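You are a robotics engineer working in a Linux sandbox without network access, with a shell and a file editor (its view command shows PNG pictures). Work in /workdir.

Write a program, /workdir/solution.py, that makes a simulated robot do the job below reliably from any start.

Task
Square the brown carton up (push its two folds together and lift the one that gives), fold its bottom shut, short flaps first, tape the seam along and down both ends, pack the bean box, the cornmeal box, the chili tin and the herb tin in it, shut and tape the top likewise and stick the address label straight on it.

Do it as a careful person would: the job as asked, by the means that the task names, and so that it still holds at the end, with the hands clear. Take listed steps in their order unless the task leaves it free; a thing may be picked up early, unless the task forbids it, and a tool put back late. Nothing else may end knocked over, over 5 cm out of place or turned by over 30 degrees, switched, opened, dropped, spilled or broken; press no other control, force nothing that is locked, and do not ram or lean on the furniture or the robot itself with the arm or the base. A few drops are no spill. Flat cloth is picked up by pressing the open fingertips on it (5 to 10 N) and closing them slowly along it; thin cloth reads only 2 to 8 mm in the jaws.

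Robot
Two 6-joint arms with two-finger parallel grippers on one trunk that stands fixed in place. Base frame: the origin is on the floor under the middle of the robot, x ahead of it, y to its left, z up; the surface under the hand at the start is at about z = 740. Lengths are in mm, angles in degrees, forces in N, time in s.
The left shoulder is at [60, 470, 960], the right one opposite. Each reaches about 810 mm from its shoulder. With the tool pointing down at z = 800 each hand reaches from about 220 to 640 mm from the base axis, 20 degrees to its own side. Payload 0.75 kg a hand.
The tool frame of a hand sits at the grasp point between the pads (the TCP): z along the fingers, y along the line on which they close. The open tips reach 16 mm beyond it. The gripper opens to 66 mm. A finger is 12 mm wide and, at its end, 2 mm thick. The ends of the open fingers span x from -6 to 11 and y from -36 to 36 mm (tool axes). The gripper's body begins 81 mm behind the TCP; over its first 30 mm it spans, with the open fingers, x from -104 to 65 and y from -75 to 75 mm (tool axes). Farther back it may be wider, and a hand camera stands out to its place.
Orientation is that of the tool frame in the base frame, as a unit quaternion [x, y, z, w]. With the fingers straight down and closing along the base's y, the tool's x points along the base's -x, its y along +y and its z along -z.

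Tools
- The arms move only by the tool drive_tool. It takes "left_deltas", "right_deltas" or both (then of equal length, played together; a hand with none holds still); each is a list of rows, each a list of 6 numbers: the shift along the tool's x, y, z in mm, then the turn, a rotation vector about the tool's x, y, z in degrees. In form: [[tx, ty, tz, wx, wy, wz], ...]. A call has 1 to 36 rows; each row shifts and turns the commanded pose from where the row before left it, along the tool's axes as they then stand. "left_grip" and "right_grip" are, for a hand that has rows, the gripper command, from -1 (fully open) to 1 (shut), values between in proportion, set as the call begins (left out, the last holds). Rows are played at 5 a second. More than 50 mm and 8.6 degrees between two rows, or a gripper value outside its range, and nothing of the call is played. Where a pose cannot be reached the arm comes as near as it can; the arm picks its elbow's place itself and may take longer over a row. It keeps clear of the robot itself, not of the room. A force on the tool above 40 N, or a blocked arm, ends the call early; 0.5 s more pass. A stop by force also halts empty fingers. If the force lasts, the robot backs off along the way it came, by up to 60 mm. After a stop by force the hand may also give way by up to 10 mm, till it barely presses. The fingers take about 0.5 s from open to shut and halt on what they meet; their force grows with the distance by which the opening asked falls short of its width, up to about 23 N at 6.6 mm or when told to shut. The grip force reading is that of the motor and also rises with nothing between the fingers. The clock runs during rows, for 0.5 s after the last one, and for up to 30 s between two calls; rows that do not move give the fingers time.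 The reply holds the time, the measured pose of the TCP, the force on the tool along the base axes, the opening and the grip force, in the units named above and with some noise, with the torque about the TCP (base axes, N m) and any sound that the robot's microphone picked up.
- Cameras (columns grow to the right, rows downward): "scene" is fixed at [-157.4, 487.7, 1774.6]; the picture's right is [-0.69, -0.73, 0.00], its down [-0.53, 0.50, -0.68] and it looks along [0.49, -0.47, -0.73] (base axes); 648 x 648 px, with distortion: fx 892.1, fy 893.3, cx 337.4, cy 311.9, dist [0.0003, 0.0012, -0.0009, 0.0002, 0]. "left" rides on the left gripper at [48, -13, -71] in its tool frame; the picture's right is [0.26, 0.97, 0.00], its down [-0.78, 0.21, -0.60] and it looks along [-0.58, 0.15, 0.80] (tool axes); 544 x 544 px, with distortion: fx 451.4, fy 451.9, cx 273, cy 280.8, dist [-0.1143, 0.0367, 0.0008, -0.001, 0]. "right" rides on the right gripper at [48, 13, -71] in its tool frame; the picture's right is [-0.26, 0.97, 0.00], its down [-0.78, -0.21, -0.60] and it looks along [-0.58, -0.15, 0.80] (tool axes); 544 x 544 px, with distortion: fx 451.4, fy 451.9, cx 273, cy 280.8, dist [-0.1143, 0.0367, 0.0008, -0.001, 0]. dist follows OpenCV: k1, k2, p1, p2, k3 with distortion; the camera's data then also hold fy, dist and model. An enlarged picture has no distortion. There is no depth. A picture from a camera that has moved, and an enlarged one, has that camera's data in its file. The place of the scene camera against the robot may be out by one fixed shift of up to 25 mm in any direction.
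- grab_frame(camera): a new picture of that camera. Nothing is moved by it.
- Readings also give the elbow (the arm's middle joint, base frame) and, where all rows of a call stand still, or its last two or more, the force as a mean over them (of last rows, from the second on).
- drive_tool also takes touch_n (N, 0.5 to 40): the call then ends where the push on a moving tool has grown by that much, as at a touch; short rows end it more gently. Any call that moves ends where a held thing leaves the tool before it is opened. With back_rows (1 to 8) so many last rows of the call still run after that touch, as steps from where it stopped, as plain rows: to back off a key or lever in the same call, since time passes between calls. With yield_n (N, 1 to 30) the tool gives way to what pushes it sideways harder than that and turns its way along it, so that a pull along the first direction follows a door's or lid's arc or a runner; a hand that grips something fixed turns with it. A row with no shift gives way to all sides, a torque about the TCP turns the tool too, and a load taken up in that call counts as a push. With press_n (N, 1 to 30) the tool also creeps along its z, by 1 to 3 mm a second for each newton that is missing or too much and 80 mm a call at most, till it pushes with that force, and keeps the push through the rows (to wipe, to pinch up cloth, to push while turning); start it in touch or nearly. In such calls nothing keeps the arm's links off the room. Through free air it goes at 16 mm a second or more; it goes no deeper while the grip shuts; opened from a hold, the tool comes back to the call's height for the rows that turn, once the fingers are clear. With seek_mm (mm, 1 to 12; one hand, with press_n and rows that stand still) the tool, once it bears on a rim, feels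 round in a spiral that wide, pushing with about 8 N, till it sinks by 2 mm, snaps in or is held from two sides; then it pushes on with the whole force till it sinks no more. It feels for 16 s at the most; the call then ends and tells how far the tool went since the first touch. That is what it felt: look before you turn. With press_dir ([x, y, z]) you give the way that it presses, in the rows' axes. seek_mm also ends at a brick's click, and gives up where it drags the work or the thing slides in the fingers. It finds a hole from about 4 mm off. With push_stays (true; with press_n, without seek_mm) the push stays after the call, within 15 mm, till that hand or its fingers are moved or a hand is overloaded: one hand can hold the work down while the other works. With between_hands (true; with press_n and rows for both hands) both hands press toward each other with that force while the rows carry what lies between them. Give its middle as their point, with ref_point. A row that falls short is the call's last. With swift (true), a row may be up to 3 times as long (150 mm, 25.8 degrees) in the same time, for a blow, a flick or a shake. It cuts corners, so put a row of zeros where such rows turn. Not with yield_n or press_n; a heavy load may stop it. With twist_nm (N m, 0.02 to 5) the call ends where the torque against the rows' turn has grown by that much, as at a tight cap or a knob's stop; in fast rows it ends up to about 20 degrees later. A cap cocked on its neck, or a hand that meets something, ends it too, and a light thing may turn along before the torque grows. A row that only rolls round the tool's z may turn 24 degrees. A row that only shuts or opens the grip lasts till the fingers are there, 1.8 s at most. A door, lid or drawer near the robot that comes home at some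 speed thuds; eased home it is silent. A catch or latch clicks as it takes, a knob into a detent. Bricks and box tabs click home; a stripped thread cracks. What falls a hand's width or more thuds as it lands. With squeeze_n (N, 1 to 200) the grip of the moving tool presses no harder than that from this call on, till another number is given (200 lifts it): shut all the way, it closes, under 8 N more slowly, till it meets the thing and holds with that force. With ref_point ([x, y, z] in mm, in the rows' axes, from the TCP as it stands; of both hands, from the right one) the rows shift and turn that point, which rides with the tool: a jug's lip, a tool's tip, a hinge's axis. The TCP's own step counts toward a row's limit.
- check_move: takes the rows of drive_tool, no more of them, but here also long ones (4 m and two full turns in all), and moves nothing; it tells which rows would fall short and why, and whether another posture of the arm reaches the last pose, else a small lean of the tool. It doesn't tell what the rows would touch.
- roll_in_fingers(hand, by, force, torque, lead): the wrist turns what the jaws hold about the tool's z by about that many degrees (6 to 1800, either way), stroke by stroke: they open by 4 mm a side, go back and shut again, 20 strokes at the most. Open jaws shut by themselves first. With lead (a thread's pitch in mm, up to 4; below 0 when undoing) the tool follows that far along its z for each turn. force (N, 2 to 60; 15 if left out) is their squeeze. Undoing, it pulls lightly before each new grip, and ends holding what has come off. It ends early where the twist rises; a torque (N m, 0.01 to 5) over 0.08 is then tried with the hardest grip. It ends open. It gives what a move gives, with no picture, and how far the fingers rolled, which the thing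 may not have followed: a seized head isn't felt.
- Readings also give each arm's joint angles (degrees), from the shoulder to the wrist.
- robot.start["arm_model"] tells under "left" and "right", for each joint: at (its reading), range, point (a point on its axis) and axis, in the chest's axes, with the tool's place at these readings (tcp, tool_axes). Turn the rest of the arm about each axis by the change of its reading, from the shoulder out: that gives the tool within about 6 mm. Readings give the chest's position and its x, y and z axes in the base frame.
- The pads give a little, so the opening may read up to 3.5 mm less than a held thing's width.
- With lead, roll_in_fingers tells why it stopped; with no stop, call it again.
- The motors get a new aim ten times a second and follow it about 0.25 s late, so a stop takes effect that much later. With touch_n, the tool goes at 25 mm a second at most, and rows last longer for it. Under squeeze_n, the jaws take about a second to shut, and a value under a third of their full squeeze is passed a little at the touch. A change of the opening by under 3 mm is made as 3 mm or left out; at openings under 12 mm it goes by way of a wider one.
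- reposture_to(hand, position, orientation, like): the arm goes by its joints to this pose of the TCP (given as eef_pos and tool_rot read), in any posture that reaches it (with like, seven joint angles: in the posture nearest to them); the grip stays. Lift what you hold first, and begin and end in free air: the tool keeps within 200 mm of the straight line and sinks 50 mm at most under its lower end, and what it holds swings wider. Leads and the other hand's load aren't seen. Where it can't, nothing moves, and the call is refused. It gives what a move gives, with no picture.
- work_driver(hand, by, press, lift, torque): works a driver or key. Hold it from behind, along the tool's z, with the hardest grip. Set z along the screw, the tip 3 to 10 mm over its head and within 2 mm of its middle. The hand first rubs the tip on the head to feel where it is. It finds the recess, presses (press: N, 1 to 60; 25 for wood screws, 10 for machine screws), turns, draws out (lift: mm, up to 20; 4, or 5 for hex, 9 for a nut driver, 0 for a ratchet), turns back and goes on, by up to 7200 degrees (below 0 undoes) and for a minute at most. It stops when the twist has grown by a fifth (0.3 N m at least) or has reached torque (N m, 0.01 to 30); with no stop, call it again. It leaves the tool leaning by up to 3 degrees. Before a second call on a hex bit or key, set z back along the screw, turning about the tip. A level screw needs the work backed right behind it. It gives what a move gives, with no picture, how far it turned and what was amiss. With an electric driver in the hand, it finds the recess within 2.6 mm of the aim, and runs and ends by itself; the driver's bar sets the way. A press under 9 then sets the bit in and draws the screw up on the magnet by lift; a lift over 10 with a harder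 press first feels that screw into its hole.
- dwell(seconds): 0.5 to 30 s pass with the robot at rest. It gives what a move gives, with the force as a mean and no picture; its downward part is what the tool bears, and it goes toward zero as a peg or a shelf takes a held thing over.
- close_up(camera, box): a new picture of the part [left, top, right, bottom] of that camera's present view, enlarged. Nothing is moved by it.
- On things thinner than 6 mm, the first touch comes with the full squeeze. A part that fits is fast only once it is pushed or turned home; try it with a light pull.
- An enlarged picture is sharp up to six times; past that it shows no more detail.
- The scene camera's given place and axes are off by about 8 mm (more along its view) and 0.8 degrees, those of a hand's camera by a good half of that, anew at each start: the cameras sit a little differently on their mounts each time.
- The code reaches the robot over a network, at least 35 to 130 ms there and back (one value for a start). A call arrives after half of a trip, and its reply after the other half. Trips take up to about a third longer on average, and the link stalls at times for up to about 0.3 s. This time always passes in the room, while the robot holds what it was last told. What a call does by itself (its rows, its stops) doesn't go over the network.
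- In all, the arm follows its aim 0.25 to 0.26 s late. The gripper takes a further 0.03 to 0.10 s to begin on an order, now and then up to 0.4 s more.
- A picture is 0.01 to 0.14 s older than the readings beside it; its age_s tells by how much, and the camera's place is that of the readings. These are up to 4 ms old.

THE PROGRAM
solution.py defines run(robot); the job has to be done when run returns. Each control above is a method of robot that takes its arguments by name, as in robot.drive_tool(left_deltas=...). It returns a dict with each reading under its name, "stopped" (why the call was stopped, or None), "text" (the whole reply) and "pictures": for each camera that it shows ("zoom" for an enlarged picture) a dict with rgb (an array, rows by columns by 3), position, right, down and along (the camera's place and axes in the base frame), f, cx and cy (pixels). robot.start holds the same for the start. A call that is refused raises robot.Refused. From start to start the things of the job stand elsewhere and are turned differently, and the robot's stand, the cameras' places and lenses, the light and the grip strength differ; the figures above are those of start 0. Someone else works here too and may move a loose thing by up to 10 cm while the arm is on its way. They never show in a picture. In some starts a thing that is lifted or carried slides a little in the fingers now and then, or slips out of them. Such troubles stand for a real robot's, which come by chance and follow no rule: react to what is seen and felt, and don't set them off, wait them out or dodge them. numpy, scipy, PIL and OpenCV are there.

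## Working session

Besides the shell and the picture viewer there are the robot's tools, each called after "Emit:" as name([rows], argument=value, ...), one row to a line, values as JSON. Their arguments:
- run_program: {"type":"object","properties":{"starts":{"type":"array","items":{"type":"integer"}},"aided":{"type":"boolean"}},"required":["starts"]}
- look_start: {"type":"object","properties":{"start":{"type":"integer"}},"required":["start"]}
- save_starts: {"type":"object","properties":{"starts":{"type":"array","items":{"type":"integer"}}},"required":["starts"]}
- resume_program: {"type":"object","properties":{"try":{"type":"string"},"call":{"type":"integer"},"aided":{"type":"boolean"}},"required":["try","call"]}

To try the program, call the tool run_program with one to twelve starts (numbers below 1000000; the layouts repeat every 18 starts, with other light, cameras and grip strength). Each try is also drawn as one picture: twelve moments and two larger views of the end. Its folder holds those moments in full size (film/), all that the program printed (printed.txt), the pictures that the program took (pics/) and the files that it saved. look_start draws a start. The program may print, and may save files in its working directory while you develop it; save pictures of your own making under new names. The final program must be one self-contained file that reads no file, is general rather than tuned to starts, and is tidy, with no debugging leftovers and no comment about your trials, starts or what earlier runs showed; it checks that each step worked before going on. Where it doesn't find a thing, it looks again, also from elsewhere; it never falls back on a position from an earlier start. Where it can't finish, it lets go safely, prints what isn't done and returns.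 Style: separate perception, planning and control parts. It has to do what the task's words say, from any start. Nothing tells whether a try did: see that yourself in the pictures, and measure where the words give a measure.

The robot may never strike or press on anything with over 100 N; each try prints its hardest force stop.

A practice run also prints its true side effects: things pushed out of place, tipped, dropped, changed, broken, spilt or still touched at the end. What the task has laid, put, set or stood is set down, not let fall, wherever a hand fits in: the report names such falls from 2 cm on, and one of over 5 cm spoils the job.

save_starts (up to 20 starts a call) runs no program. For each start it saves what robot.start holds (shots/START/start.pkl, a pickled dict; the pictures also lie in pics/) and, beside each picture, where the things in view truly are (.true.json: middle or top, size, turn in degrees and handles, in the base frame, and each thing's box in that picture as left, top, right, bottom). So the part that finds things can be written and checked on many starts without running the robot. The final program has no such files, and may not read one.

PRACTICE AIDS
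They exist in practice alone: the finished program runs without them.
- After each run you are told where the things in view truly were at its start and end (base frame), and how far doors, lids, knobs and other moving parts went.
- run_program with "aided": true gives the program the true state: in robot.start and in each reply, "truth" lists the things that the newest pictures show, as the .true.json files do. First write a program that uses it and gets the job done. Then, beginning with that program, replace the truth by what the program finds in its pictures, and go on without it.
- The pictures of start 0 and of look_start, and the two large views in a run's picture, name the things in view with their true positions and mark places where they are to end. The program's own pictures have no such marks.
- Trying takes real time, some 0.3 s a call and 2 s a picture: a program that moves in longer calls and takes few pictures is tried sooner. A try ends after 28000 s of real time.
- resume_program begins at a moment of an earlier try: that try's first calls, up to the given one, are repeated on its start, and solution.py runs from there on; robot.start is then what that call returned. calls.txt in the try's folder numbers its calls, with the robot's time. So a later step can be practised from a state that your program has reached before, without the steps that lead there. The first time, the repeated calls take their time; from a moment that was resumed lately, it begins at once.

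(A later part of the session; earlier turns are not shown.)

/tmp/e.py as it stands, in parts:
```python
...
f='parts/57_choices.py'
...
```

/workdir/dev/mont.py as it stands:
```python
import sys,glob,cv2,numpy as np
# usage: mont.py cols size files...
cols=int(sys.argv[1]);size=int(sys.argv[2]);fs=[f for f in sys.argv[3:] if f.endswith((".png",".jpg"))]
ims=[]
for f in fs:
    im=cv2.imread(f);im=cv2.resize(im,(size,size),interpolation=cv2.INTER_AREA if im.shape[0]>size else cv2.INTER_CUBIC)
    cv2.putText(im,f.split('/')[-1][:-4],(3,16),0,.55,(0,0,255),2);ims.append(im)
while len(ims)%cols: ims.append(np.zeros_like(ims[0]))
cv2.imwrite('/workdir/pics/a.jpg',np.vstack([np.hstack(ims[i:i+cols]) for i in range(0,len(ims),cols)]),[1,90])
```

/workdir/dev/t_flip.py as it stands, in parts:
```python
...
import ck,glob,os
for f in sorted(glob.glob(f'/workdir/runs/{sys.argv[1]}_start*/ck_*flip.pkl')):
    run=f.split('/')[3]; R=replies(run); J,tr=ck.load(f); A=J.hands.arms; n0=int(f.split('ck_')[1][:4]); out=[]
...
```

View /workdir/pics/a.jpg

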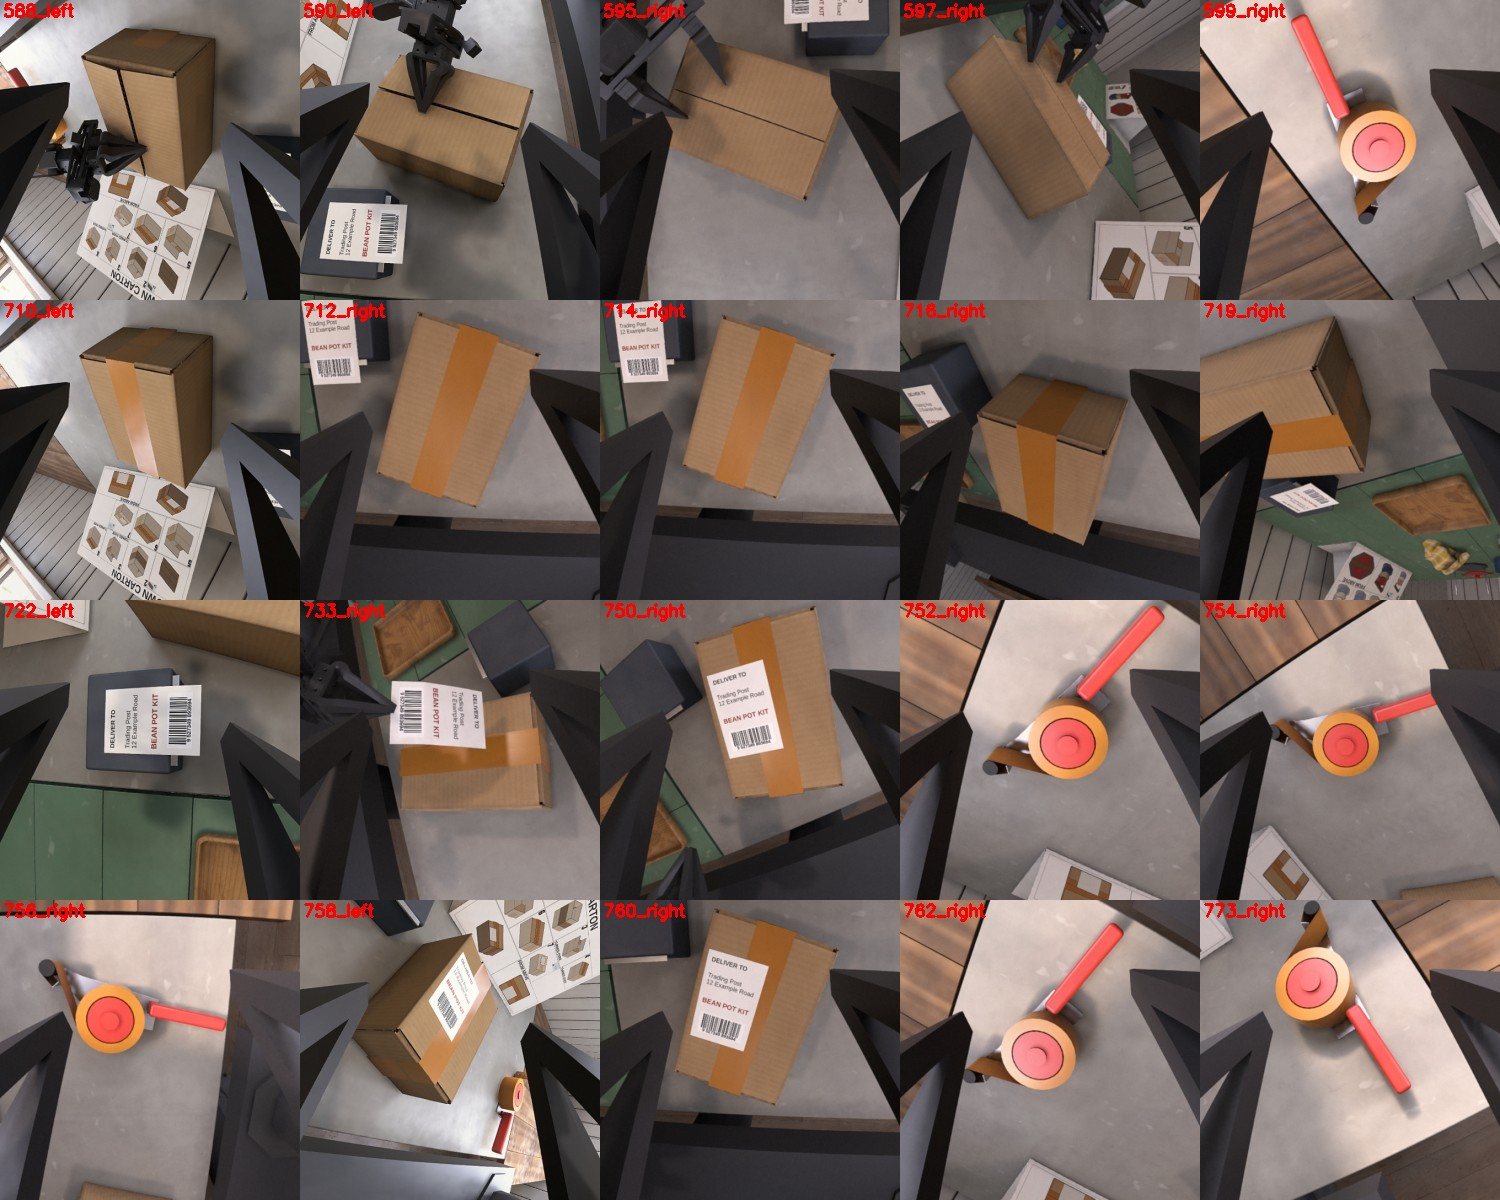

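```bash
cd /workdir; P=runs/116_start104/pics; ./py dev/mont.py 6 250 $(ls $P/*.png | sort -t/ -k4,4n | tail -50 | head -30)
```

```text
(no output)
```

View /workdir/pics/a.jpg

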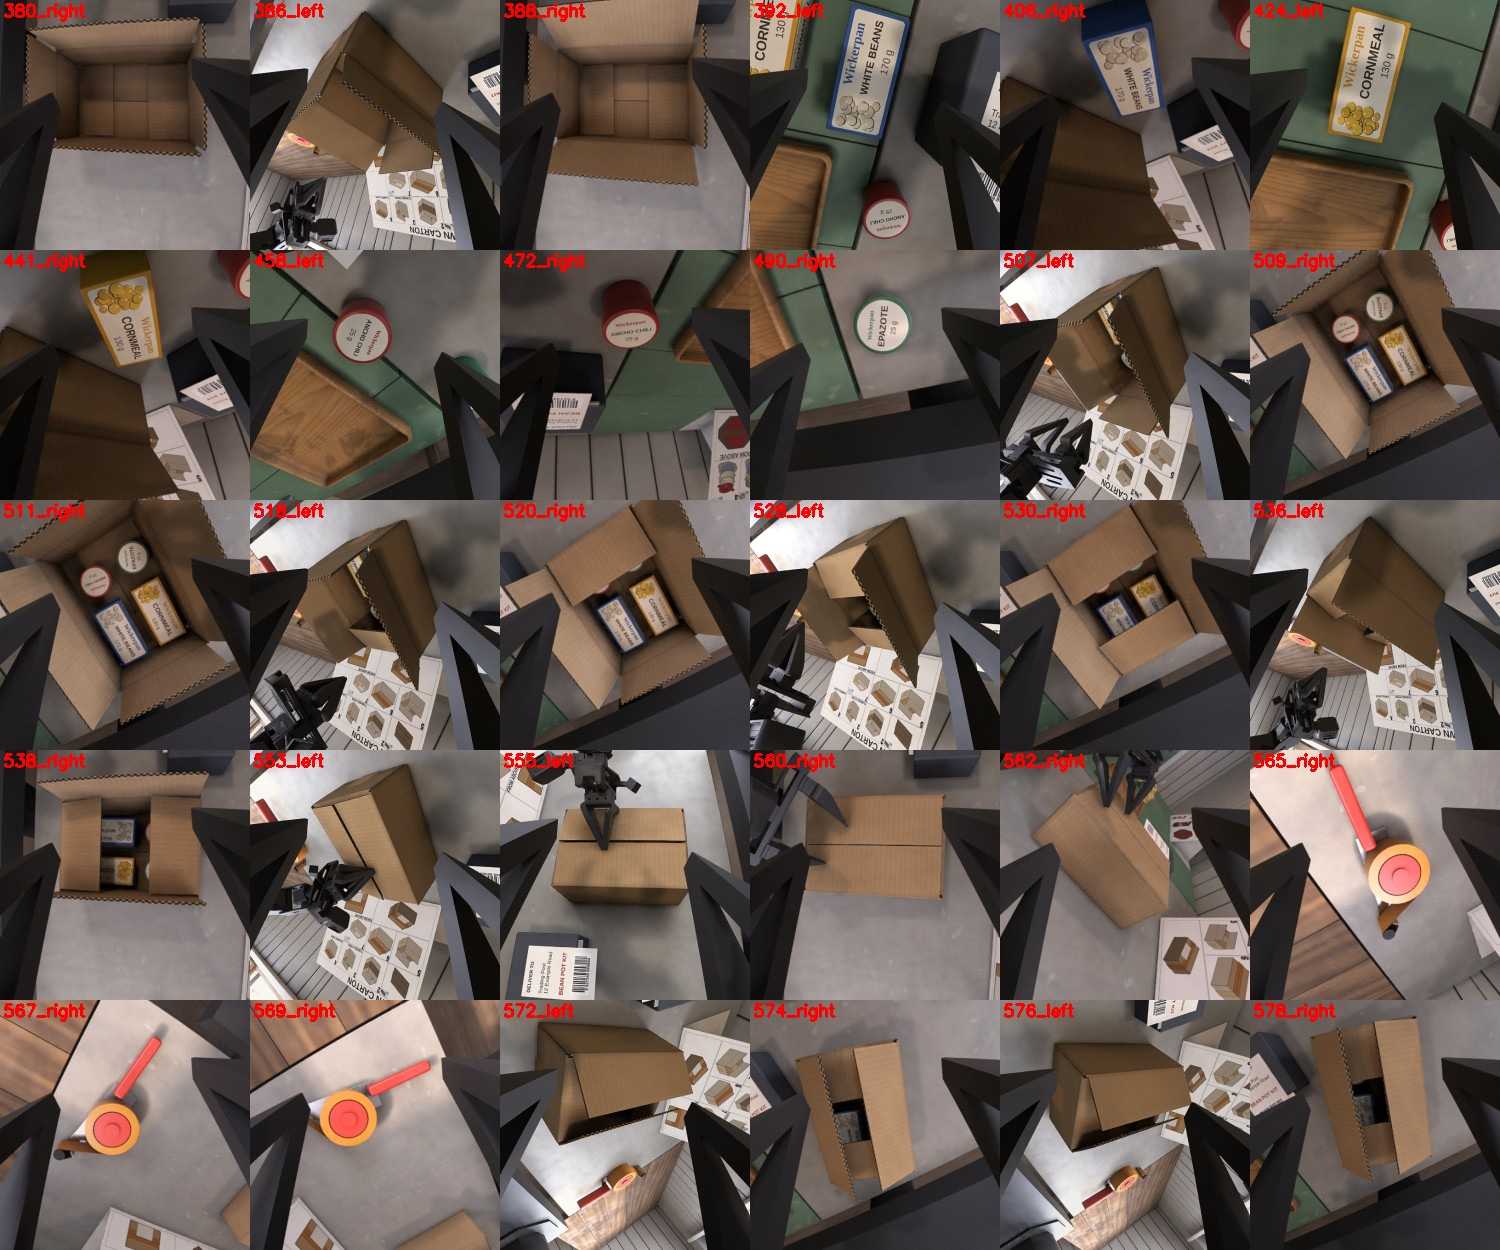

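Emit:
run_program(starts=[108,109,110,114,122,124])

```text
start 108: the program ran to its end; ended at 1488 s after 788 calls; force stops 0; side effects: none; picture: runs/119_start108/film.png
truly, at the start (base frame, mm): brown carton middle [422.0, -158.0, 742.0], turned -90.0 degrees; bean box middle [332.0, 28.0, 760.0], turned 0.0 degrees; brown carton inside top [377.0, -158.0, 818.0], turned -90.0 degrees; cornmeal box middle [467.0, 28.0, 760.0], turned 0.0 degrees; chili tin middle [307.0, 113.0, 760.0], turned -90.0 degrees; herb tin middle [442.0, 145.0, 760.0], turned 95.0 degrees; address label middle [552.0, 143.0, 815.0], turned -90.0 degrees; brown carton left bottom flap middle [337.0, -122.0, 748.0], turned to 0.0 degrees (shut 90.0, open 0.0); brown carton left wall middle [422.0, -122.0, 748.0], turned to 2.0 degrees (shut 90.0, open 0.0); brown carton front bottom flap middle [333.0, -158.0, 742.0], turned to 0.0 degrees (shut 90.0, open 0.0); brown carton back wall middle [422.0, -307.0, 751.0], turned to 178.0 degrees (shut 90.0, open 0.0); brown carton back bottom flap middle [333.0, -307.0, 751.0], turned to 0.0 degrees (shut 90.0, open 0.0); brown carton left top flap middle [507.0, -122.0, 748.0], turned to 0.0 degrees (shut 90.0, open 0.0); brown carton front top flap middle [511.0, -158.0, 742.0], turned to 0.0 degrees (shut 90.0, open 0.0); brown carton back top flap middle [511.0, -307.0, 751.0], turned to 0.0 degrees (shut 90.0, open 0.0); label feeder middle [578.0, 142.0, 777.0], turned -90.0 degrees
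truly, at the end (base frame, mm): brown carton middle [421.0, -76.0, 792.0], turned -6.0 degrees; address label middle [424.0, -121.0, 845.0], turned -94.0 degrees; red tape gun middle [445.0, -553.0, 769.0], turned 1.0 degrees; wooden tray middle [397.0, 390.0, 752.0], turned -90.0 degrees; brown carton front top flap middle [417.0, -114.0, 843.0], turned to 90.3 degrees (shut 90.0, open 0.0)
truly, parts that move: brown carton left bottom flap turns from 90 (shut) to 0 (open) degrees: 0 at the start, 0 to 138.6 on the way, 89.7 at the end; brown carton left wall turns from 90 (shut) to 0 (open) degrees: 2 at the start, 2 to 135 on the way, 89 at the end; brown carton front bottom flap turns from 90 (shut) to 0 (open) degrees: 0 at the start, 0 to 90.4 on the way, 90 at the end; brown carton back wall turns from 90 (shut) to 0 (open) degrees: 178 at the start, 45 to 178 on the way, 91 at the end; brown carton back bottom flap turns from 90 (shut) to 0 (open) degrees: 0 at the start, -0.9 to 90.4 on the way, 90 at the end; brown carton left top flap turns from 90 (shut) to 0 (open) degrees: 0 at the start, 0 to 131.9 on the way, 90 at the end; brown carton front top flap turns from 90 (shut) to 0 (open) degrees: 0 at the start, -56.3 to 90.4 on the way, 90.3 at the end; brown carton back top flap turns from 90 (shut) to 0 (open) degrees: 0 at the start, -63.5 to 90.4 on the way, 90.3 at the end
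The carton is packed, taped and labelled.

start 109: the program ran to its end; ended at 1704 s after 934 calls; force stops 0; side effects: none; picture: runs/119_start109/film.png
truly, at the start (base frame, mm): brown carton middle [365.0, -216.0, 742.0], turned -77.0 degrees; bean box middle [518.0, 16.0, 760.0], turned -5.0 degrees; brown carton inside top [322.0, -227.0, 818.0], turned -77.0 degrees; cornmeal box middle [254.0, -4.0, 760.0], turned 1.0 degrees; chili tin middle [287.0, 136.0, 760.0], turned -19.0 degrees; herb tin middle [430.0, 96.0, 760.0], turned -35.0 degrees; address label middle [535.0, 144.0, 815.0], turned -88.0 degrees; brown carton left wall middle [357.0, -182.0, 748.0], turned to 2.0 degrees (shut 90.0, open 0.0); brown carton back wall middle [400.0, -362.0, 751.0], turned to 178.0 degrees (shut 90.0, open 0.0); brown carton front top flap middle [452.0, -196.0, 742.0], turned to 0.0 degrees (shut 90.0, open 0.0); brown carton left top flap middle [440.0, -163.0, 748.0], turned to 0.0 degrees (shut 90.0, open 0.0); brown carton back top flap middle [487.0, -342.0, 751.0], turned to 0.0 degrees (shut 90.0, open 0.0); brown carton front bottom flap middle [279.0, -237.0, 742.0], turned to 0.0 degrees (shut 90.0, open 0.0); brown carton left bottom flap middle [275.0, -202.0, 748.0], turned to 0.0 degrees (shut 90.0, open 0.0); brown carton back bottom flap middle [314.0, -383.0, 751.0], turned to 0.0 degrees (shut 90.0, open 0.0); label feeder middle [561.0, 145.0, 777.0], turned -88.0 degrees
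truly, at the end (base frame, mm): brown carton middle [399.0, -66.0, 792.0], turned -2.0 degrees; address label middle [405.0, -110.0, 845.0], turned -90.0 degrees; red tape gun middle [511.0, -555.0, 769.0], turned 9.0 degrees; wooden tray middle [347.0, 390.0, 752.0], turned -90.0 degrees; brown carton back wall middle [395.0, -219.0, 792.0], turned to 90.6 degrees (shut 90.0, open 0.0); brown carton back top flap middle [396.0, -181.0, 843.0], turned to 90.3 degrees (shut 90.0, open 0.0); brown carton left top flap middle [323.0, -140.0, 839.0], turned to 90.0 degrees (shut 90.0, open 0.0)
truly, parts that move: brown carton left wall turns from 90 (shut) to 0 (open) degrees: 2 at the start, 2 to 135 on the way, 89.4 at the end; brown carton back wall turns from 90 (shut) to 0 (open) degrees: 178 at the start, 45 to 178 on the way, 90.6 at the end; brown carton front top flap turns from 90 (shut) to 0 (open) degrees: 0 at the start, -56.5 to 90.3 on the way, 90.3 at the end; brown carton left top flap turns from 90 (shut) to 0 (open) degrees: 0 at the start, 0 to 131.9 on the way, 90 at the end; brown carton back top flap turns from 90 (shut) to 0 (open) degrees: 0 at the start, -64.1 to 90.3 on the way, 90.3 at the end; brown carton front bottom flap turns from 90 (shut) to 0 (open) degrees: 0 at the start, 0 to 90.3 on the way, 90 at the end; brown carton left bottom flap turns from 90 (shut) to 0 (open) degrees: 0 at the start, 0 to 140.9 on the way, 89.7 at the end; brown carton back bottom flap turns from 90 (shut) to 0 (open) degrees: 0 at the start, -1.7 to 90.4 on the way, 90 at the end
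The carton is packed, taped and labelled.

start 110: the program ran to its end; ended at 1329 s after 667 calls; force stops 0; side effects: none; picture: runs/119_start110/film.png
truly, at the start (base frame, mm): brown carton middle [372.0, -158.0, 742.0], turned -90.0 degrees; bean box middle [282.0, 28.0, 760.0], turned 0.0 degrees; brown carton inside top [327.0, -158.0, 818.0], turned -90.0 degrees; cornmeal box middle [417.0, 28.0, 760.0], turned 0.0 degrees; chili tin middle [256.0, 201.0, 760.0], turned -3.0 degrees; herb tin middle [346.0, 165.0, 760.0], turned -170.0 degrees; address label middle [502.0, 143.0, 815.0], turned -90.0 degrees; brown carton left wall middle [372.0, -122.0, 748.0], turned to 2.0 degrees (shut 90.0, open 0.0); brown carton left top flap middle [457.0, -122.0, 748.0], turned to 0.0 degrees (shut 90.0, open 0.0); brown carton front top flap middle [461.0, -158.0, 742.0], turned to 0.0 degrees (shut 90.0, open 0.0); brown carton left bottom flap middle [287.0, -122.0, 748.0], turned to 0.0 degrees (shut 90.0, open 0.0); brown carton front bottom flap middle [283.0, -158.0, 742.0], turned to 0.0 degrees (shut 90.0, open 0.0); brown carton back wall middle [372.0, -307.0, 751.0], turned to 178.0 degrees (shut 90.0, open 0.0); brown carton back top flap middle [461.0, -307.0, 751.0], turned to 0.0 degrees (shut 90.0, open 0.0); brown carton back bottom flap middle [283.0, -307.0, 751.0], turned to 0.0 degrees (shut 90.0, open 0.0); label feeder middle [528.0, 142.0, 777.0], turned -90.0 degrees
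truly, at the end (base frame, mm): brown carton middle [429.0, -92.0, 792.0], turned -4.0 degrees; address label middle [436.0, -135.0, 845.0], turned -91.0 degrees; red tape gun middle [401.0, -550.0, 769.0], turned 5.0 degrees; wooden tray middle [347.0, 390.0, 752.0], turned -90.0 degrees; brown carton back wall middle [420.0, -245.0, 792.0], turned to 90.5 degrees (shut 90.0, open 0.0); brown carton back top flap middle [423.0, -207.0, 843.0], turned to 90.3 degrees (shut 90.0, open 0.0); brown carton left top flap middle [351.0, -164.0, 839.0], turned to 90.0 degrees (shut 90.0, open 0.0); brown carton right top flap middle [498.0, -174.0, 839.0], turned to 90.0 degrees (shut 90.0, open 0.0); brown carton left wall middle [313.0, -161.0, 792.0], turned to 89.5 degrees (shut 90.0, open 0.0); brown carton front top flap middle [427.0, -130.0, 843.0], turned to 90.3 degrees (shut 90.0, open 0.0); brown carton right wall middle [536.0, -176.0, 792.0], turned to 89.5 degrees (shut 90.0, open 0.0)
truly, parts that move: brown carton left wall turns from 90 (shut) to 0 (open) degrees: 2 at the start, 2 to 135 on the way, 89.5 at the end; brown carton left top flap turns from 90 (shut) to 0 (open) degrees: 0 at the start, 0 to 130.6 on the way, 90 at the end; brown carton front top flap turns from 90 (shut) to 0 (open) degrees: 0 at the start, -55.9 to 90.4 on the way, 90.3 at the end; brown carton left bottom flap turns from 90 (shut) to 0 (open) degrees: 0 at the start, 0 to 138.9 on the way, 89.7 at the end; brown carton front bottom flap turns from 90 (shut) to 0 (open) degrees: 0 at the start, 0 to 90.4 on the way, 90 at the end; brown carton back wall turns from 90 (shut) to 0 (open) degrees: 178 at the start, 45 to 178 on the way, 90.5 at the end; brown carton back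 top flap turns from 90 (shut) to 0 (open) degrees: 0 at the start, -63.9 to 90.3 on the way, 90.3 at the end; brown carton back bottom flap turns from 90 (shut) to 0 (open) degrees: 0 at the start, -1.8 to 90.3 on the way, 90 at the end
The carton is packed, taped and labelled.

start 114: the program ran to its end; ended at 1293 s after 630 calls; force stops 0; side effects: none; picture: runs/119_start114/film.png
truly, at the start (base frame, mm): brown carton middle [348.0, -165.0, 742.0], turned -91.0 degrees; bean box middle [293.0, 29.0, 760.0], turned 0.0 degrees; brown carton inside top [304.0, -164.0, 818.0], turned -91.0 degrees; cornmeal box middle [432.0, 4.0, 760.0], turned 0.0 degrees; chili tin middle [451.0, 149.0, 760.0], turned 173.0 degrees; herb tin middle [284.0, 175.0, 760.0], turned 56.0 degrees; address label middle [556.0, 135.0, 815.0], turned -112.0 degrees; brown carton left wall middle [349.0, -130.0, 748.0], turned to 2.0 degrees (shut 90.0, open 0.0); brown carton left bottom flap middle [264.0, -128.0, 748.0], turned to 0.0 degrees (shut 90.0, open 0.0); brown carton left top flap middle [434.0, -132.0, 748.0], turned to 0.0 degrees (shut 90.0, open 0.0); brown carton front bottom flap middle [260.0, -163.0, 742.0], turned to 0.0 degrees (shut 90.0, open 0.0); brown carton front top flap middle [437.0, -167.0, 742.0], turned to 0.0 degrees (shut 90.0, open 0.0); brown carton back wall middle [345.0, -315.0, 751.0], turned to 178.0 degrees (shut 90.0, open 0.0); brown carton back bottom flap middle [256.0, -313.0, 751.0], turned to 0.0 degrees (shut 90.0, open 0.0); brown carton back top flap middle [433.0, -317.0, 751.0], turned to 0.0 degrees (shut 90.0, open 0.0); brown carton right wall middle [344.0, -350.0, 744.0], turned to 2.0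 degrees (shut 90.0, open 0.0)
truly, at the end (base frame, mm): brown carton middle [418.0, -81.0, 792.0], turned -3.0 degrees; address label middle [420.0, -125.0, 845.0], turned -89.0 degrees; red tape gun middle [385.0, -544.0, 769.0], turned -2.0 degrees; wooden tray middle [347.0, 390.0, 752.0], turned -90.0 degrees; brown carton back wall middle [411.0, -235.0, 792.0], turned to 90.1 degrees (shut 90.0, open 0.0); brown carton back top flap middle [413.0, -197.0, 843.0], turned to 90.3 degrees (shut 90.0, open 0.0); brown carton left top flap middle [341.0, -155.0, 839.0], turned to 90.0 degrees (shut 90.0, open 0.0); brown carton right top flap middle [488.0, -162.0, 839.0], turned to 90.0 degrees (shut 90.0, open 0.0); brown carton front top flap middle [417.0, -119.0, 843.0], turned to 90.3 degrees (shut 90.0, open 0.0); lunch tin middle [270.0, 870.0, 760.0], turned -90.0 degrees
truly, parts that move: brown carton left wall turns from 90 (shut) to 0 (open) degrees: 2 at the start, 2 to 135 on the way, 89.9 at the end; brown carton left bottom flap turns from 90 (shut) to 0 (open) degrees: 0 at the start, 0 to 140.1 on the way, 89.7 at the end; brown carton left top flap turns from 90 (shut) to 0 (open) degrees: 0 at the start, 0 to 131.9 on the way, 90 at the end; brown carton front bottom flap turns from 90 (shut) to 0 (open) degrees: 0 at the start, 0 to 90.4 on the way, 90 at the end; brown carton front top flap turns from 90 (shut) to 0 (open) degrees: 0 at the start, -55.2 to 90.3 on the way, 90.3 at the end; brown carton back wall turns from 90 (shut) to 0 (open) degrees: 178 at the start, 45 to 178 on the way, 90.1 at the end; brown carton back bottom flap turns from 90 (shut) to 0 (open) degrees: 0 at the start, -0.4 to 90.3 on the way, 90 at the end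; brown carton back top flap turns from 90 (shut) to 0 (open) degrees: 0 at the start, -63 to 90.3 on the way, 90.3 at the end
The carton is packed, taped and labelled.

start 122: the program ran to its end; ended at 1490 s after 773 calls; force stops 0; side effects: none; picture: runs/119_start122/film.png
truly, at the start (base frame, mm): brown carton middle [372.0, -258.0, 742.0], turned -90.0 degrees; bean box middle [282.0, -72.0, 760.0], turned 0.0 degrees; brown carton inside top [327.0, -258.0, 818.0], turned -90.0 degrees; cornmeal box middle [417.0, -72.0, 760.0], turned 0.0 degrees; chili tin middle [369.0, 49.0, 760.0], turned 23.0 degrees; herb tin middle [274.0, 86.0, 760.0], turned -19.0 degrees; address label middle [502.0, 43.0, 815.0], turned -90.0 degrees; brown carton back wall middle [372.0, -407.0, 751.0], turned to 178.0 degrees (shut 90.0, open 0.0); brown carton back bottom flap middle [283.0, -407.0, 751.0], turned to 0.0 degrees (shut 90.0, open 0.0); brown carton back top flap middle [461.0, -407.0, 751.0], turned to 0.0 degrees (shut 90.0, open 0.0); brown carton left wall middle [372.0, -222.0, 748.0], turned to 2.0 degrees (shut 90.0, open 0.0); brown carton front bottom flap middle [283.0, -258.0, 742.0], turned to 0.0 degrees (shut 90.0, open 0.0); brown carton front top flap middle [461.0, -258.0, 742.0], turned to 0.0 degrees (shut 90.0, open 0.0); brown carton left bottom flap middle [287.0, -222.0, 748.0], turned to 0.0 degrees (shut 90.0, open 0.0); brown carton left top flap middle [457.0, -222.0, 748.0], turned to 0.0 degrees (shut 90.0, open 0.0); label feeder middle [528.0, 42.0, 777.0], turned -90.0 degrees
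truly, at the end (base frame, mm): brown carton middle [405.0, -84.0, 792.0], turned -2.0 degrees; address label middle [414.0, -129.0, 845.0], turned -90.0 degrees; red tape gun middle [394.0, -651.0, 769.0], turned 0.0 degrees; wooden tray middle [347.0, 290.0, 752.0], turned -90.0 degrees; brown carton back wall middle [400.0, -238.0, 792.0], turned to 90.4 degrees (shut 90.0, open 0.0); brown carton back top flap middle [402.0, -199.0, 843.0], turned to 90.3 degrees (shut 90.0, open 0.0); brown carton left top flap middle [329.0, -158.0, 839.0], turned to 90.0 degrees (shut 90.0, open 0.0); brown carton right top flap middle [476.0, -164.0, 839.0], turned to 90.0 degrees (shut 90.0, open 0.0); brown carton front top flap middle [404.0, -122.0, 843.0], turned to 90.3 degrees (shut 90.0, open 0.0); brown carton left wall middle [291.0, -157.0, 792.0], turned to 89.6 degrees (shut 90.0, open 0.0); leaflet middle [731.0, -322.0, 873.0], turned -90.0 degrees
truly, parts that move: brown carton back wall turns from 90 (shut) to 0 (open) degrees: 178 at the start, 45 to 178 on the way, 90.4 at the end; brown carton back bottom flap turns from 90 (shut) to 0 (open) degrees: 0 at the start, -1.6 to 90.4 on the way, 90 at the end; brown carton back top flap turns from 90 (shut) to 0 (open) degrees: 0 at the start, -64.2 to 90.3 on the way, 90.3 at the end; brown carton left wall turns from 90 (shut) to 0 (open) degrees: 2 at the start, 2 to 135 on the way, 89.6 at the end; brown carton front bottom flap turns from 90 (shut) to 0 (open) degrees: 0 at the start, 0 to 90.4 on the way, 90 at the end; brown carton front top flap turns from 90 (shut) to 0 (open) degrees: 0 at the start, -52.5 to 90.3 on the way, 90.3 at the end; brown carton left bottom flap turns from 90 (shut) to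 0 (open) degrees: 0 at the start, 0 to 140.7 on the way, 89.7 at the end; brown carton left top flap turns from 90 (shut) to 0 (open) degrees: 0 at the start, 0 to 132 on the way, 90 at the end
The carton is packed, taped and labelled.

start 124: the program ran to its end; ended at 1369 s after 677 calls; force stops 0; side effects: none; picture: runs/119_start124/film.png
truly, at the start (base frame, mm): brown carton middle [422.0, -208.0, 742.0], turned -90.0 degrees; bean box middle [332.0, -22.0, 760.0], turned 0.0 degrees; brown carton inside top [377.0, -208.0, 818.0], turned -90.0 degrees; cornmeal box middle [482.0, -36.0, 760.0], turned -82.0 degrees; chili tin middle [333.0, 154.0, 760.0], turned -84.0 degrees; herb tin middle [457.0, 143.0, 760.0], turned 130.0 degrees; address label middle [552.0, 93.0, 815.0], turned -90.0 degrees; brown carton left bottom flap middle [337.0, -172.0, 748.0], turned to 0.0 degrees (shut 90.0, open 0.0); brown carton left wall middle [422.0, -172.0, 748.0], turned to 2.0 degrees (shut 90.0, open 0.0); brown carton front bottom flap middle [333.0, -208.0, 742.0], turned to 0.0 degrees (shut 90.0, open 0.0); brown carton left top flap middle [507.0, -172.0, 748.0], turned to 0.0 degrees (shut 90.0, open 0.0); brown carton back bottom flap middle [333.0, -357.0, 751.0], turned to 0.0 degrees (shut 90.0, open 0.0); brown carton back wall middle [422.0, -357.0, 751.0], turned to 178.0 degrees (shut 90.0, open 0.0); brown carton front top flap middle [511.0, -208.0, 742.0], turned to 0.0 degrees (shut 90.0, open 0.0); label feeder middle [578.0, 92.0, 777.0], turned -90.0 degrees; wooden tray middle [397.0, 340.0, 752.0], turned -90.0 degrees
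truly, at the end (base frame, mm): brown carton middle [421.0, -76.0, 792.0], turned -4.0 degrees; address label middle [428.0, -119.0, 845.0], turned -91.0 degrees; red tape gun middle [448.0, -598.0, 769.0], turned 6.0 degrees; wooden tray middle [397.0, 340.0, 752.0], turned -90.0 degrees; brown carton back wall middle [413.0, -230.0, 792.0], turned to 90.4 degrees (shut 90.0, open 0.0); brown carton back top flap middle [415.0, -192.0, 843.0], turned to 90.3 degrees (shut 90.0, open 0.0); lunch tin middle [320.0, 820.0, 760.0], turned -90.0 degrees; brown carton left top flap middle [343.0, -148.0, 839.0], turned to 90.0 degrees (shut 90.0, open 0.0); brown carton right top flap middle [490.0, -158.0, 839.0], turned to 90.0 degrees (shut 90.0, open 0.0); brown carton left wall middle [305.0, -146.0, 792.0], turned to 89.6 degrees (shut 90.0, open 0.0); brown carton front top flap middle [419.0, -114.0, 843.0], turned to 90.3 degrees (shut 90.0, open 0.0)
truly, parts that move: brown carton left bottom flap turns from 90 (shut) to 0 (open) degrees: 0 at the start, 0 to 136.4 on the way, 89.7 at the end; brown carton left wall turns from 90 (shut) to 0 (open) degrees: 2 at the start, 2 to 135 on the way, 89.6 at the end; brown carton front bottom flap turns from 90 (shut) to 0 (open) degrees: 0 at the start, 0 to 90.4 on the way, 90 at the end; brown carton left top flap turns from 90 (shut) to 0 (open) degrees: 0 at the start, 0 to 131.9 on the way, 90 at the end; brown carton back bottom flap turns from 90 (shut) to 0 (open) degrees: 0 at the start, -0.7 to 90.4 on the way, 90 at the end; brown carton back wall turns from 90 (shut) to 0 (open) degrees: 178 at the start, 45 to 178 on the way, 90.4 at the end; brown carton front top flap turns from 90 (shut) to 0 (open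) degrees: 0 at the start, -55.1 to 90.3 on the way, 90.3 at the end; brown carton right bottom flap turns from 90 (shut) to 0 (open) degrees: -0 at the start, -2.6 to 140.7 on the way, 89.7 at the end
The carton is packed, taped and labelled.
```

```bash
cd /workdir; cat > dev/proof.py <<'E'
"""proof.py RUN: one row a start: bottom tape (top, far, near), packed, top tape (far, near), label"""
import sys,glob,re,cv2,numpy as np
rows=[]
for d in sorted(glob.glob(f'/workdir/runs/{sys.argv[1]}_start*'),key=lambda s:int(s.split('start')[1])):
    F=sorted([f for f in glob.glob(d+'/pics/*.png') if 'scene' not in f],key=lambda f:int(f.split('/')[-1].split('_')[0])); N=[int(f.split('/')[-1].split('_')[0]) for f in F]
    g=[i for i in range(1,len(N)) if N[i]-N[i-1]>30]
    print(d.split('/')[-1],len(F),[(N[i-1],N[i]) for i in g])
    if not g: continue
    cut=int(np.argmax(np.diff([N[i] for i in g]))) if len(g)>1 else 0
    b,t=g[cut],g[-1]; t0=g[min(cut+1,len(g)-1)]
    def inside(f):
        h=cv2.cvtColor(cv2.imread(f)[130:420,130:420],cv2.COLOR_BGR2HSV); s=(h[...,1]>110)&(h[...,2]>35); brown=np.mean((h[...,0]>5)&(h[...,0]<22)&(h[...,1]>60))
        return min(np.mean(s&(h[...,0]>95)&(h[...,0]<125)),np.mean((h[...,1]>60)&(h[...,0]>45)&(h[...,0]<90))*3)*(brown>0.45)
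    pk=max(range(b,t0),key=lambda i:inside(F[i]))
    pick=[b+2,b+3,b+4,pk,t+3,t+4,len(F)-2]; ims=[]
    for i in pick:
        i=min(i,len(F)-1); im=cv2.resize(cv2.imread(F[i])[30:514,30:514],(215,215),interpolation=cv2.INTER_AREA); cv2.putText(im,f"{d.split('start')[1]}:{N[i]}",(2,12),0,0.45,(0,0,255),1); ims.append(im)
    rows.append(np.hstack(ims))
cv2.imwrite('/workdir/pics/a.jpg',np.vstack(rows),[1,92])
E
./py dev/proof.py 119
```

```text
119_start108 105 [(199, 313), (328, 397), (619, 724), (738, 801)]
119_start109 115 [(289, 418), (435, 523), (738, 863), (867, 950)]
119_start110 96 [(202, 310), (547, 656)]
119_start114 89 [(198, 308), (523, 641)]
119_start122 103 [(258, 364), (612, 719), (731, 792)]
119_start124 97 [(231, 345), (564, 670)]
```

View /workdir/pics/a.jpg

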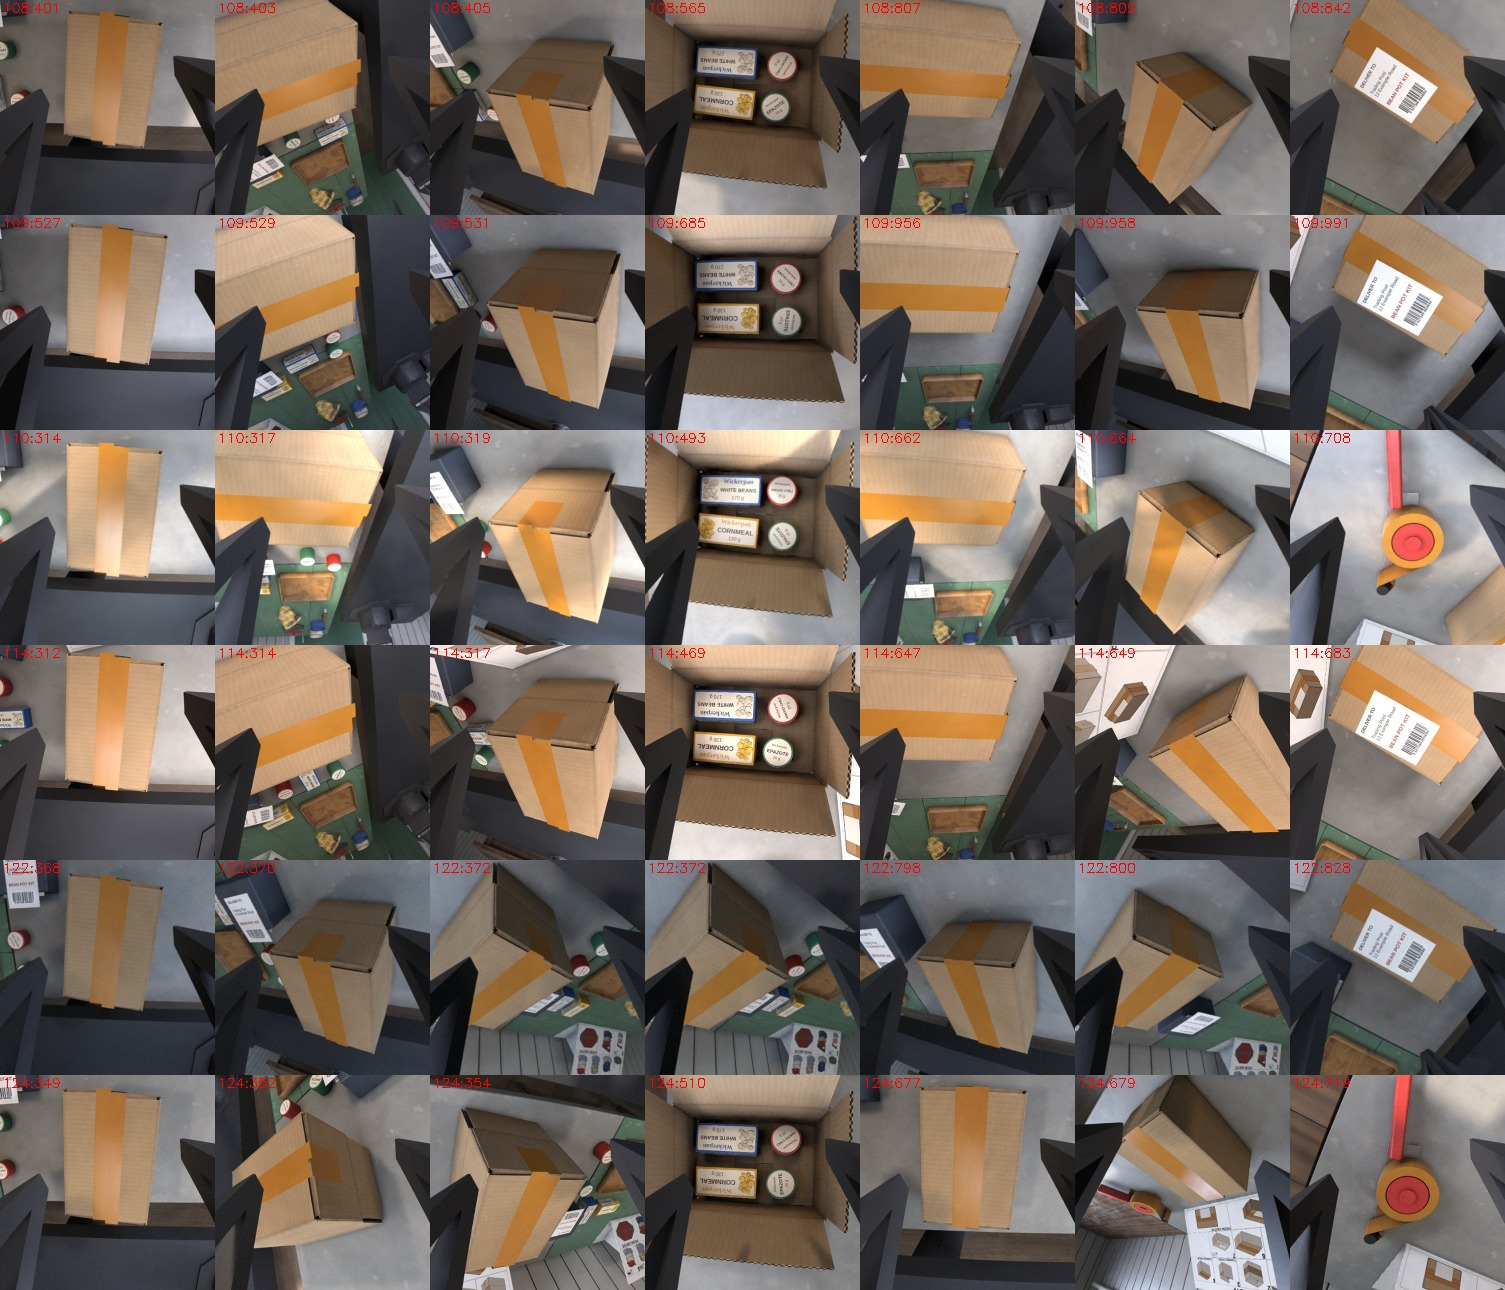

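```bash
cd /workdir; ./py dev/proof.py 116; sel(){ ls runs/119_start$1/pics/*t.png | awk -F/ -v a=$2 -v b=$3 '{split($4,x,"_"); if(x[1]+0>=a&&x[1]+0<=b) print x[1]" "$0}' | sort -n | cut -d' ' -f2; }; ./py dev/mont.py 7 215 $(sel 108 313 328 | tail -7) $(sel 108 724 738| tail -7) $(sel 109 418 435 | tail -7) $(sel 122 719 731| tail -7) $(sel 109 863 867)
```

```text
116_start100 91 [(183, 293), (527, 635)]
116_start102 101 [(245, 355), (619, 724)]
116_start103 89 [(186, 295), (529, 635)]
116_start104 109 [(246, 352), (599, 710)]
116_start106 77 []
116_start107 98 [(224, 339), (600, 706)]
```

View /workdir/pics/a.jpg

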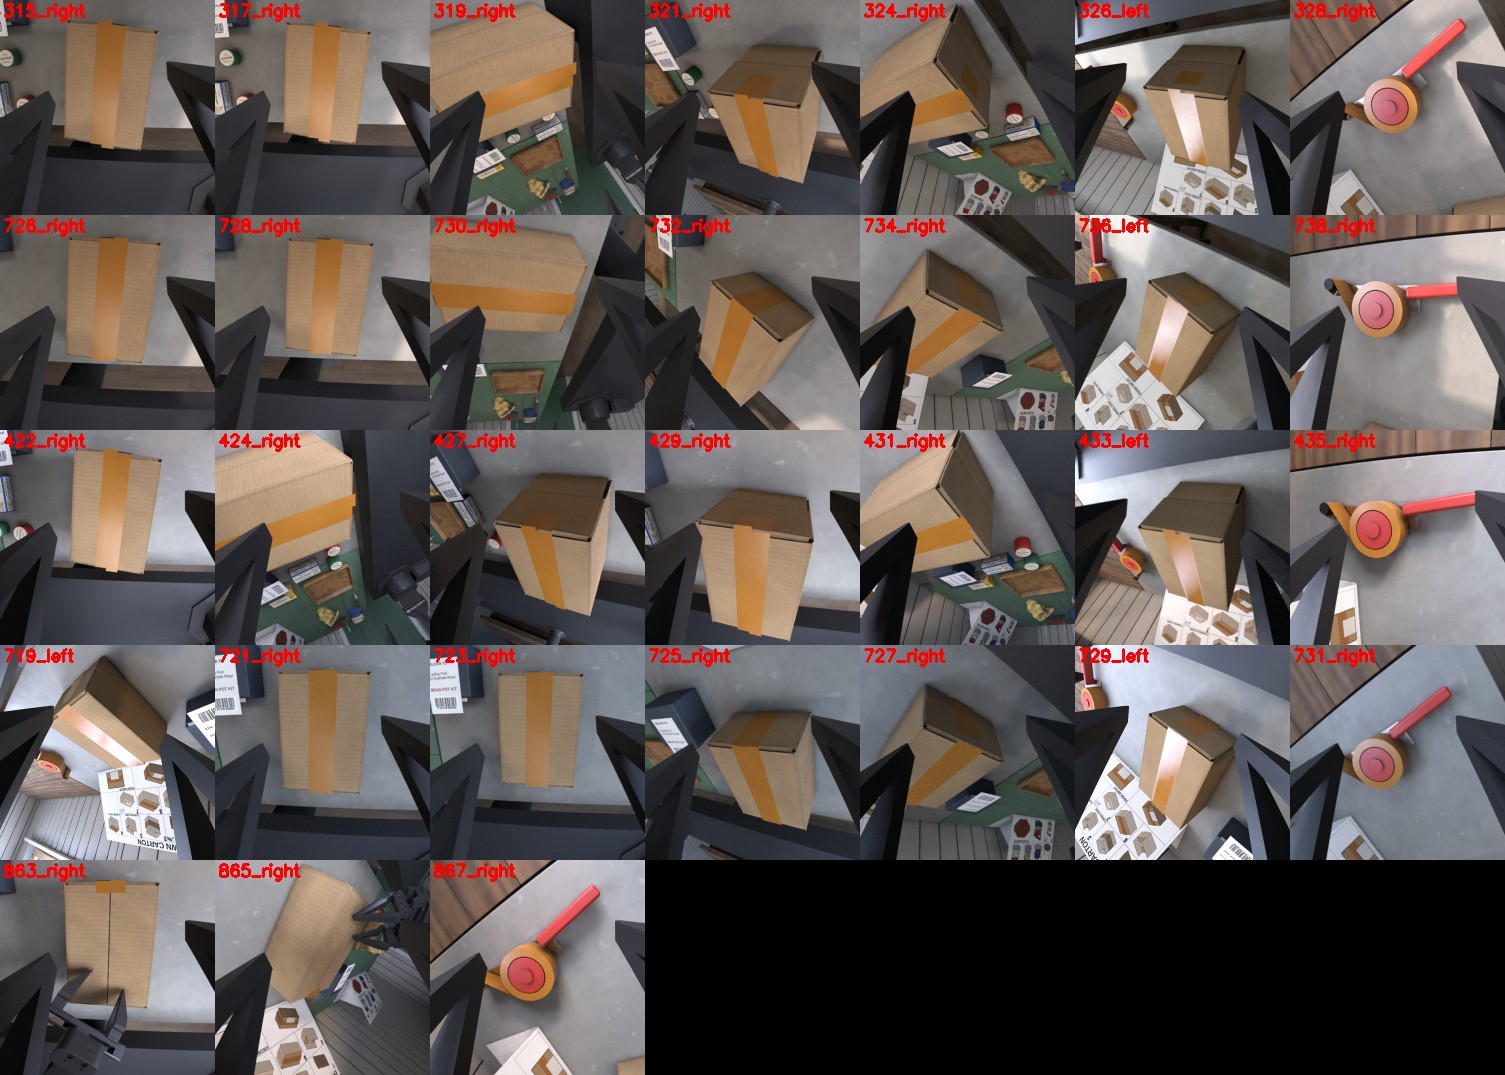

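```bash
cd /workdir; for r in 109 110 111 112 114 115; do for d in runs/${r}_*; do [ -f $d/log.txt ] && echo -n "${d#runs/}:$(grep -c 'roll N' $d/log.txt)/$(grep -c 'roll F' $d/log.txt) "; done; done; echo; grep -h "roll N" runs/11[245]_*/log.txt | cut -c1-130 | head -24; sed -n '/^GUN_STANCES/,/^def label_pinch/p' parts/55_moves.py | head -60
```

```text
109_start56:3/2 109_start58:2/2 109_start59:2/3 109_start60:2/3 109_start64:2/1 109_start66:0/0 109_start68:2/2 109_start70:2/3 110_start70:0/0 111_start70:0/0 112_start70:0/0 114_start77:0/1 114_start78:2/3 114_start80:2/2 114_start81:3/2 114_start83:2/2 115_start77:2/3 115_start92:2/2 115_start93:2/2 115_start94:2/2 115_start96:2/2 115_start97:2/2 
  roll N  -26R(1) -20 -14 -9 -5R(4) -3 -8 -13 -18R(4) -23 -28 -33R -38(5) -43
  roll N  -26R(-3) -20 -14 -9R -5(1) -3 -8 -13R -18(1) -23 -28 -33R -38(0) -43
  roll N  -26R(-1) -20 -14 -9 -5R(2) -3 -8 -13
  roll N R -26(-6) -20 -14 -9 -5R(2) -3 -8 -13R -18(2) -23 -28R -33 -38(1) -43R
  roll N R -26(-6) -20 -14 -9 -5(-1) -3 -8 -13 -18(-1) -23R -28 -33 -38(-3) -43
  roll N  -26R(1) -20 -14 -9R -5(4) -3 -8 -13 -18(3) -23R -28 -33 -38R(4) -43
  roll N R -26(-6) -20 -14R -9 -5(1) -3 -8 -13 -18(-2) -23 -28 -33 -38(-8) -43
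  roll N  -26R(-3) -20 -14 -9 -5R(1) -3 -8 -13 -18R(1) -23 -28R -33 -38(1) -43
  roll N  -26R(-2) -20 -14 -9 -5R(3) -3 -8 -13 -18R(3) -23 -28 -33R -38(2) -43R
  roll N  -26(-0) -20 -14 -9 -5(7) -3 -8 -13 -18R(8) -23 -28 -33 -38(9) -43R
  roll N  -26R(0) -20 -14 -9 -5R(5) -3 -8 -13 -18R(4) -23 -28 -33R -38(4) -43
  roll N  -26R(0) -20 -14 -9 -5R(3) -3 -8 -13 -18R(3) -23 -28 -33R -38(3) -43
  roll N  -26R(-3) -20 -14 -9 -5R(1) -3 -8 -13 -18R(0) -23 -28 -33R -38(-0) -43
  roll N R -26(-0) -20 -14 -9R -5(2) -3 -8 -13 -18R(2) -23 -28 -33R -38(2) -43
  roll N  -26R(-2) -20 -14 -9R -5(2) -3 -8 -13 -18R(2) -23 -28 -33R -38(1) -43
  roll N  -26R(1) -20 -14 -9R -5(3) -3 -8 -13 -18R(3) -23 -28 -33R -38(3) -43
  roll N  -26R(-1) -20 -14 -9 -5R(2) -3 -8 -13 -18R(3) -23 -28 -33R -38(2) -43
  roll N  -26R(1) -20 -14 -9 -5R(6) -3 -8 -13 -18R(6) -23 -28 -33R -38(6) -43
  roll N  -26R(-3) -20 -14 -9 -5R(3) -3 -8 -13 -18R(4) -23 -28 -33R -38(3) -43
  roll N R -26(-4) -20 -14 -9 -5R(3) -3 -8 -13 -18R(3) -23 -28 -33R -38(3) -43
  roll N R -26(-3) -20 -14 -9R -5(3) -3 -8 -13 -18R(3) -23 -28 -33 -38R(2) -43
GUN_STANCES = {FAR: (92, 7.5, 0.5), TOP: (76, -4, 2), NEAR: (20, -11, 4)}


def gun_at(carton, face, along, height, force=(0, 0)):
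    """The hand that holds the roller on the seam's line, for a face of the carton.

    force is the roller's push along the seam and upward. The gun rocks in the fingers under it, so the hand turns
    on by as much. It also stays above the platform.
    """
    pitch, swung, leant = GUN_STANCES[face]
    if face == NEAR:
        pitch += max(0, 815 - carton.pose.p[2] - height) / 5
    R = rot(Z, (carton.corner - 90) * (face != TOP)) @ axes(-Y, x=X * cosd(pitch) - Z * sind(pitch)) @ rot(Y, leant)
    gun = carton.pose @ Pose((along, -swung, height), R)
    hand, push = gun @ GUN_HELD, carton.pose.R @ vec(force[0], 0, force[1])
    torque = (np.cross(gun.p - hand.p, push) + np.cross(gun @ GUN_CENTRE - hand.p, GUN_WEIGHT * Z)) @ hand.z / 1000
    return Push(hand.turned(hand.z, np.sign(torque) * np.interp(abs(torque), (0, 0.55, 1.3), (0, 3.5, 17))),
                push, gun.p)


def gun_droop(opening):
    """How much lower than planned the roller lies on the near wall; a handle that rocks pries the fingers open."""
    return 5 * np.clip(opening - HANDLE_WIDTH - 0.9, 0, 2)


def gun_by_tail(spot, raised, slant, sense):
    """The hand on the end of the gun's handle, which it has raised by an angle about the roller's edge."""
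    tail = spot @ Pose(X * ROLLER, rot(Y, raised)) @ vec(-272 - ROLLER, HANDLE[1], GUN_HEIGHT)
    return Pose(tail, spot.R @ axes(lean(X, slant), x=sense * X))


def wall_clamp(spot, hand, gap, roll):
    """The shut hand with its tip low on a long wall of the carton that stands on a spot; roll turns it about itself."""
    out = SIDE[hand] * Y
    R = spot.R @ axes(-out * cosd(12) - Z * sind(12), x=X * sind(roll) - Z * cosd(roll))
    return tip_at(spot @ (out * (HALF_WIDTH + CARD + gap) + Z * (FLAP + 13)), R)


# For each of the goods: how far along the carton it goes, and on which side.
PACKING = {"bean box": (-47, 1), "cornmeal box": (-47, -1), "chili tin": (50, 1), "herb tin": (50, -1)}


def packing_grasps(kind):
    """The shallow grasps with which the gripper fits into the carton."""
    return [goods_grasp(kind, turn, slant, 15) for slant in (10, -25) for turn in range(0, 360, kind.period or 30)]


def packing_pose(carton, name, width, grasp):
    """The hand as it sets a box or tin into the carton: on its inner edge, the wrist leaning toward the middle."""
    along, side = PACKING[name]
    edge = Pose((along, side * 13, 2 - WALL), rot(X, side * 16))
    return carton.pose @ edge @ level(0, side * width / 2, 0, -heading(along * grasp.z)) @ grasp


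def label_pinch(frame, skew, along, height):
```

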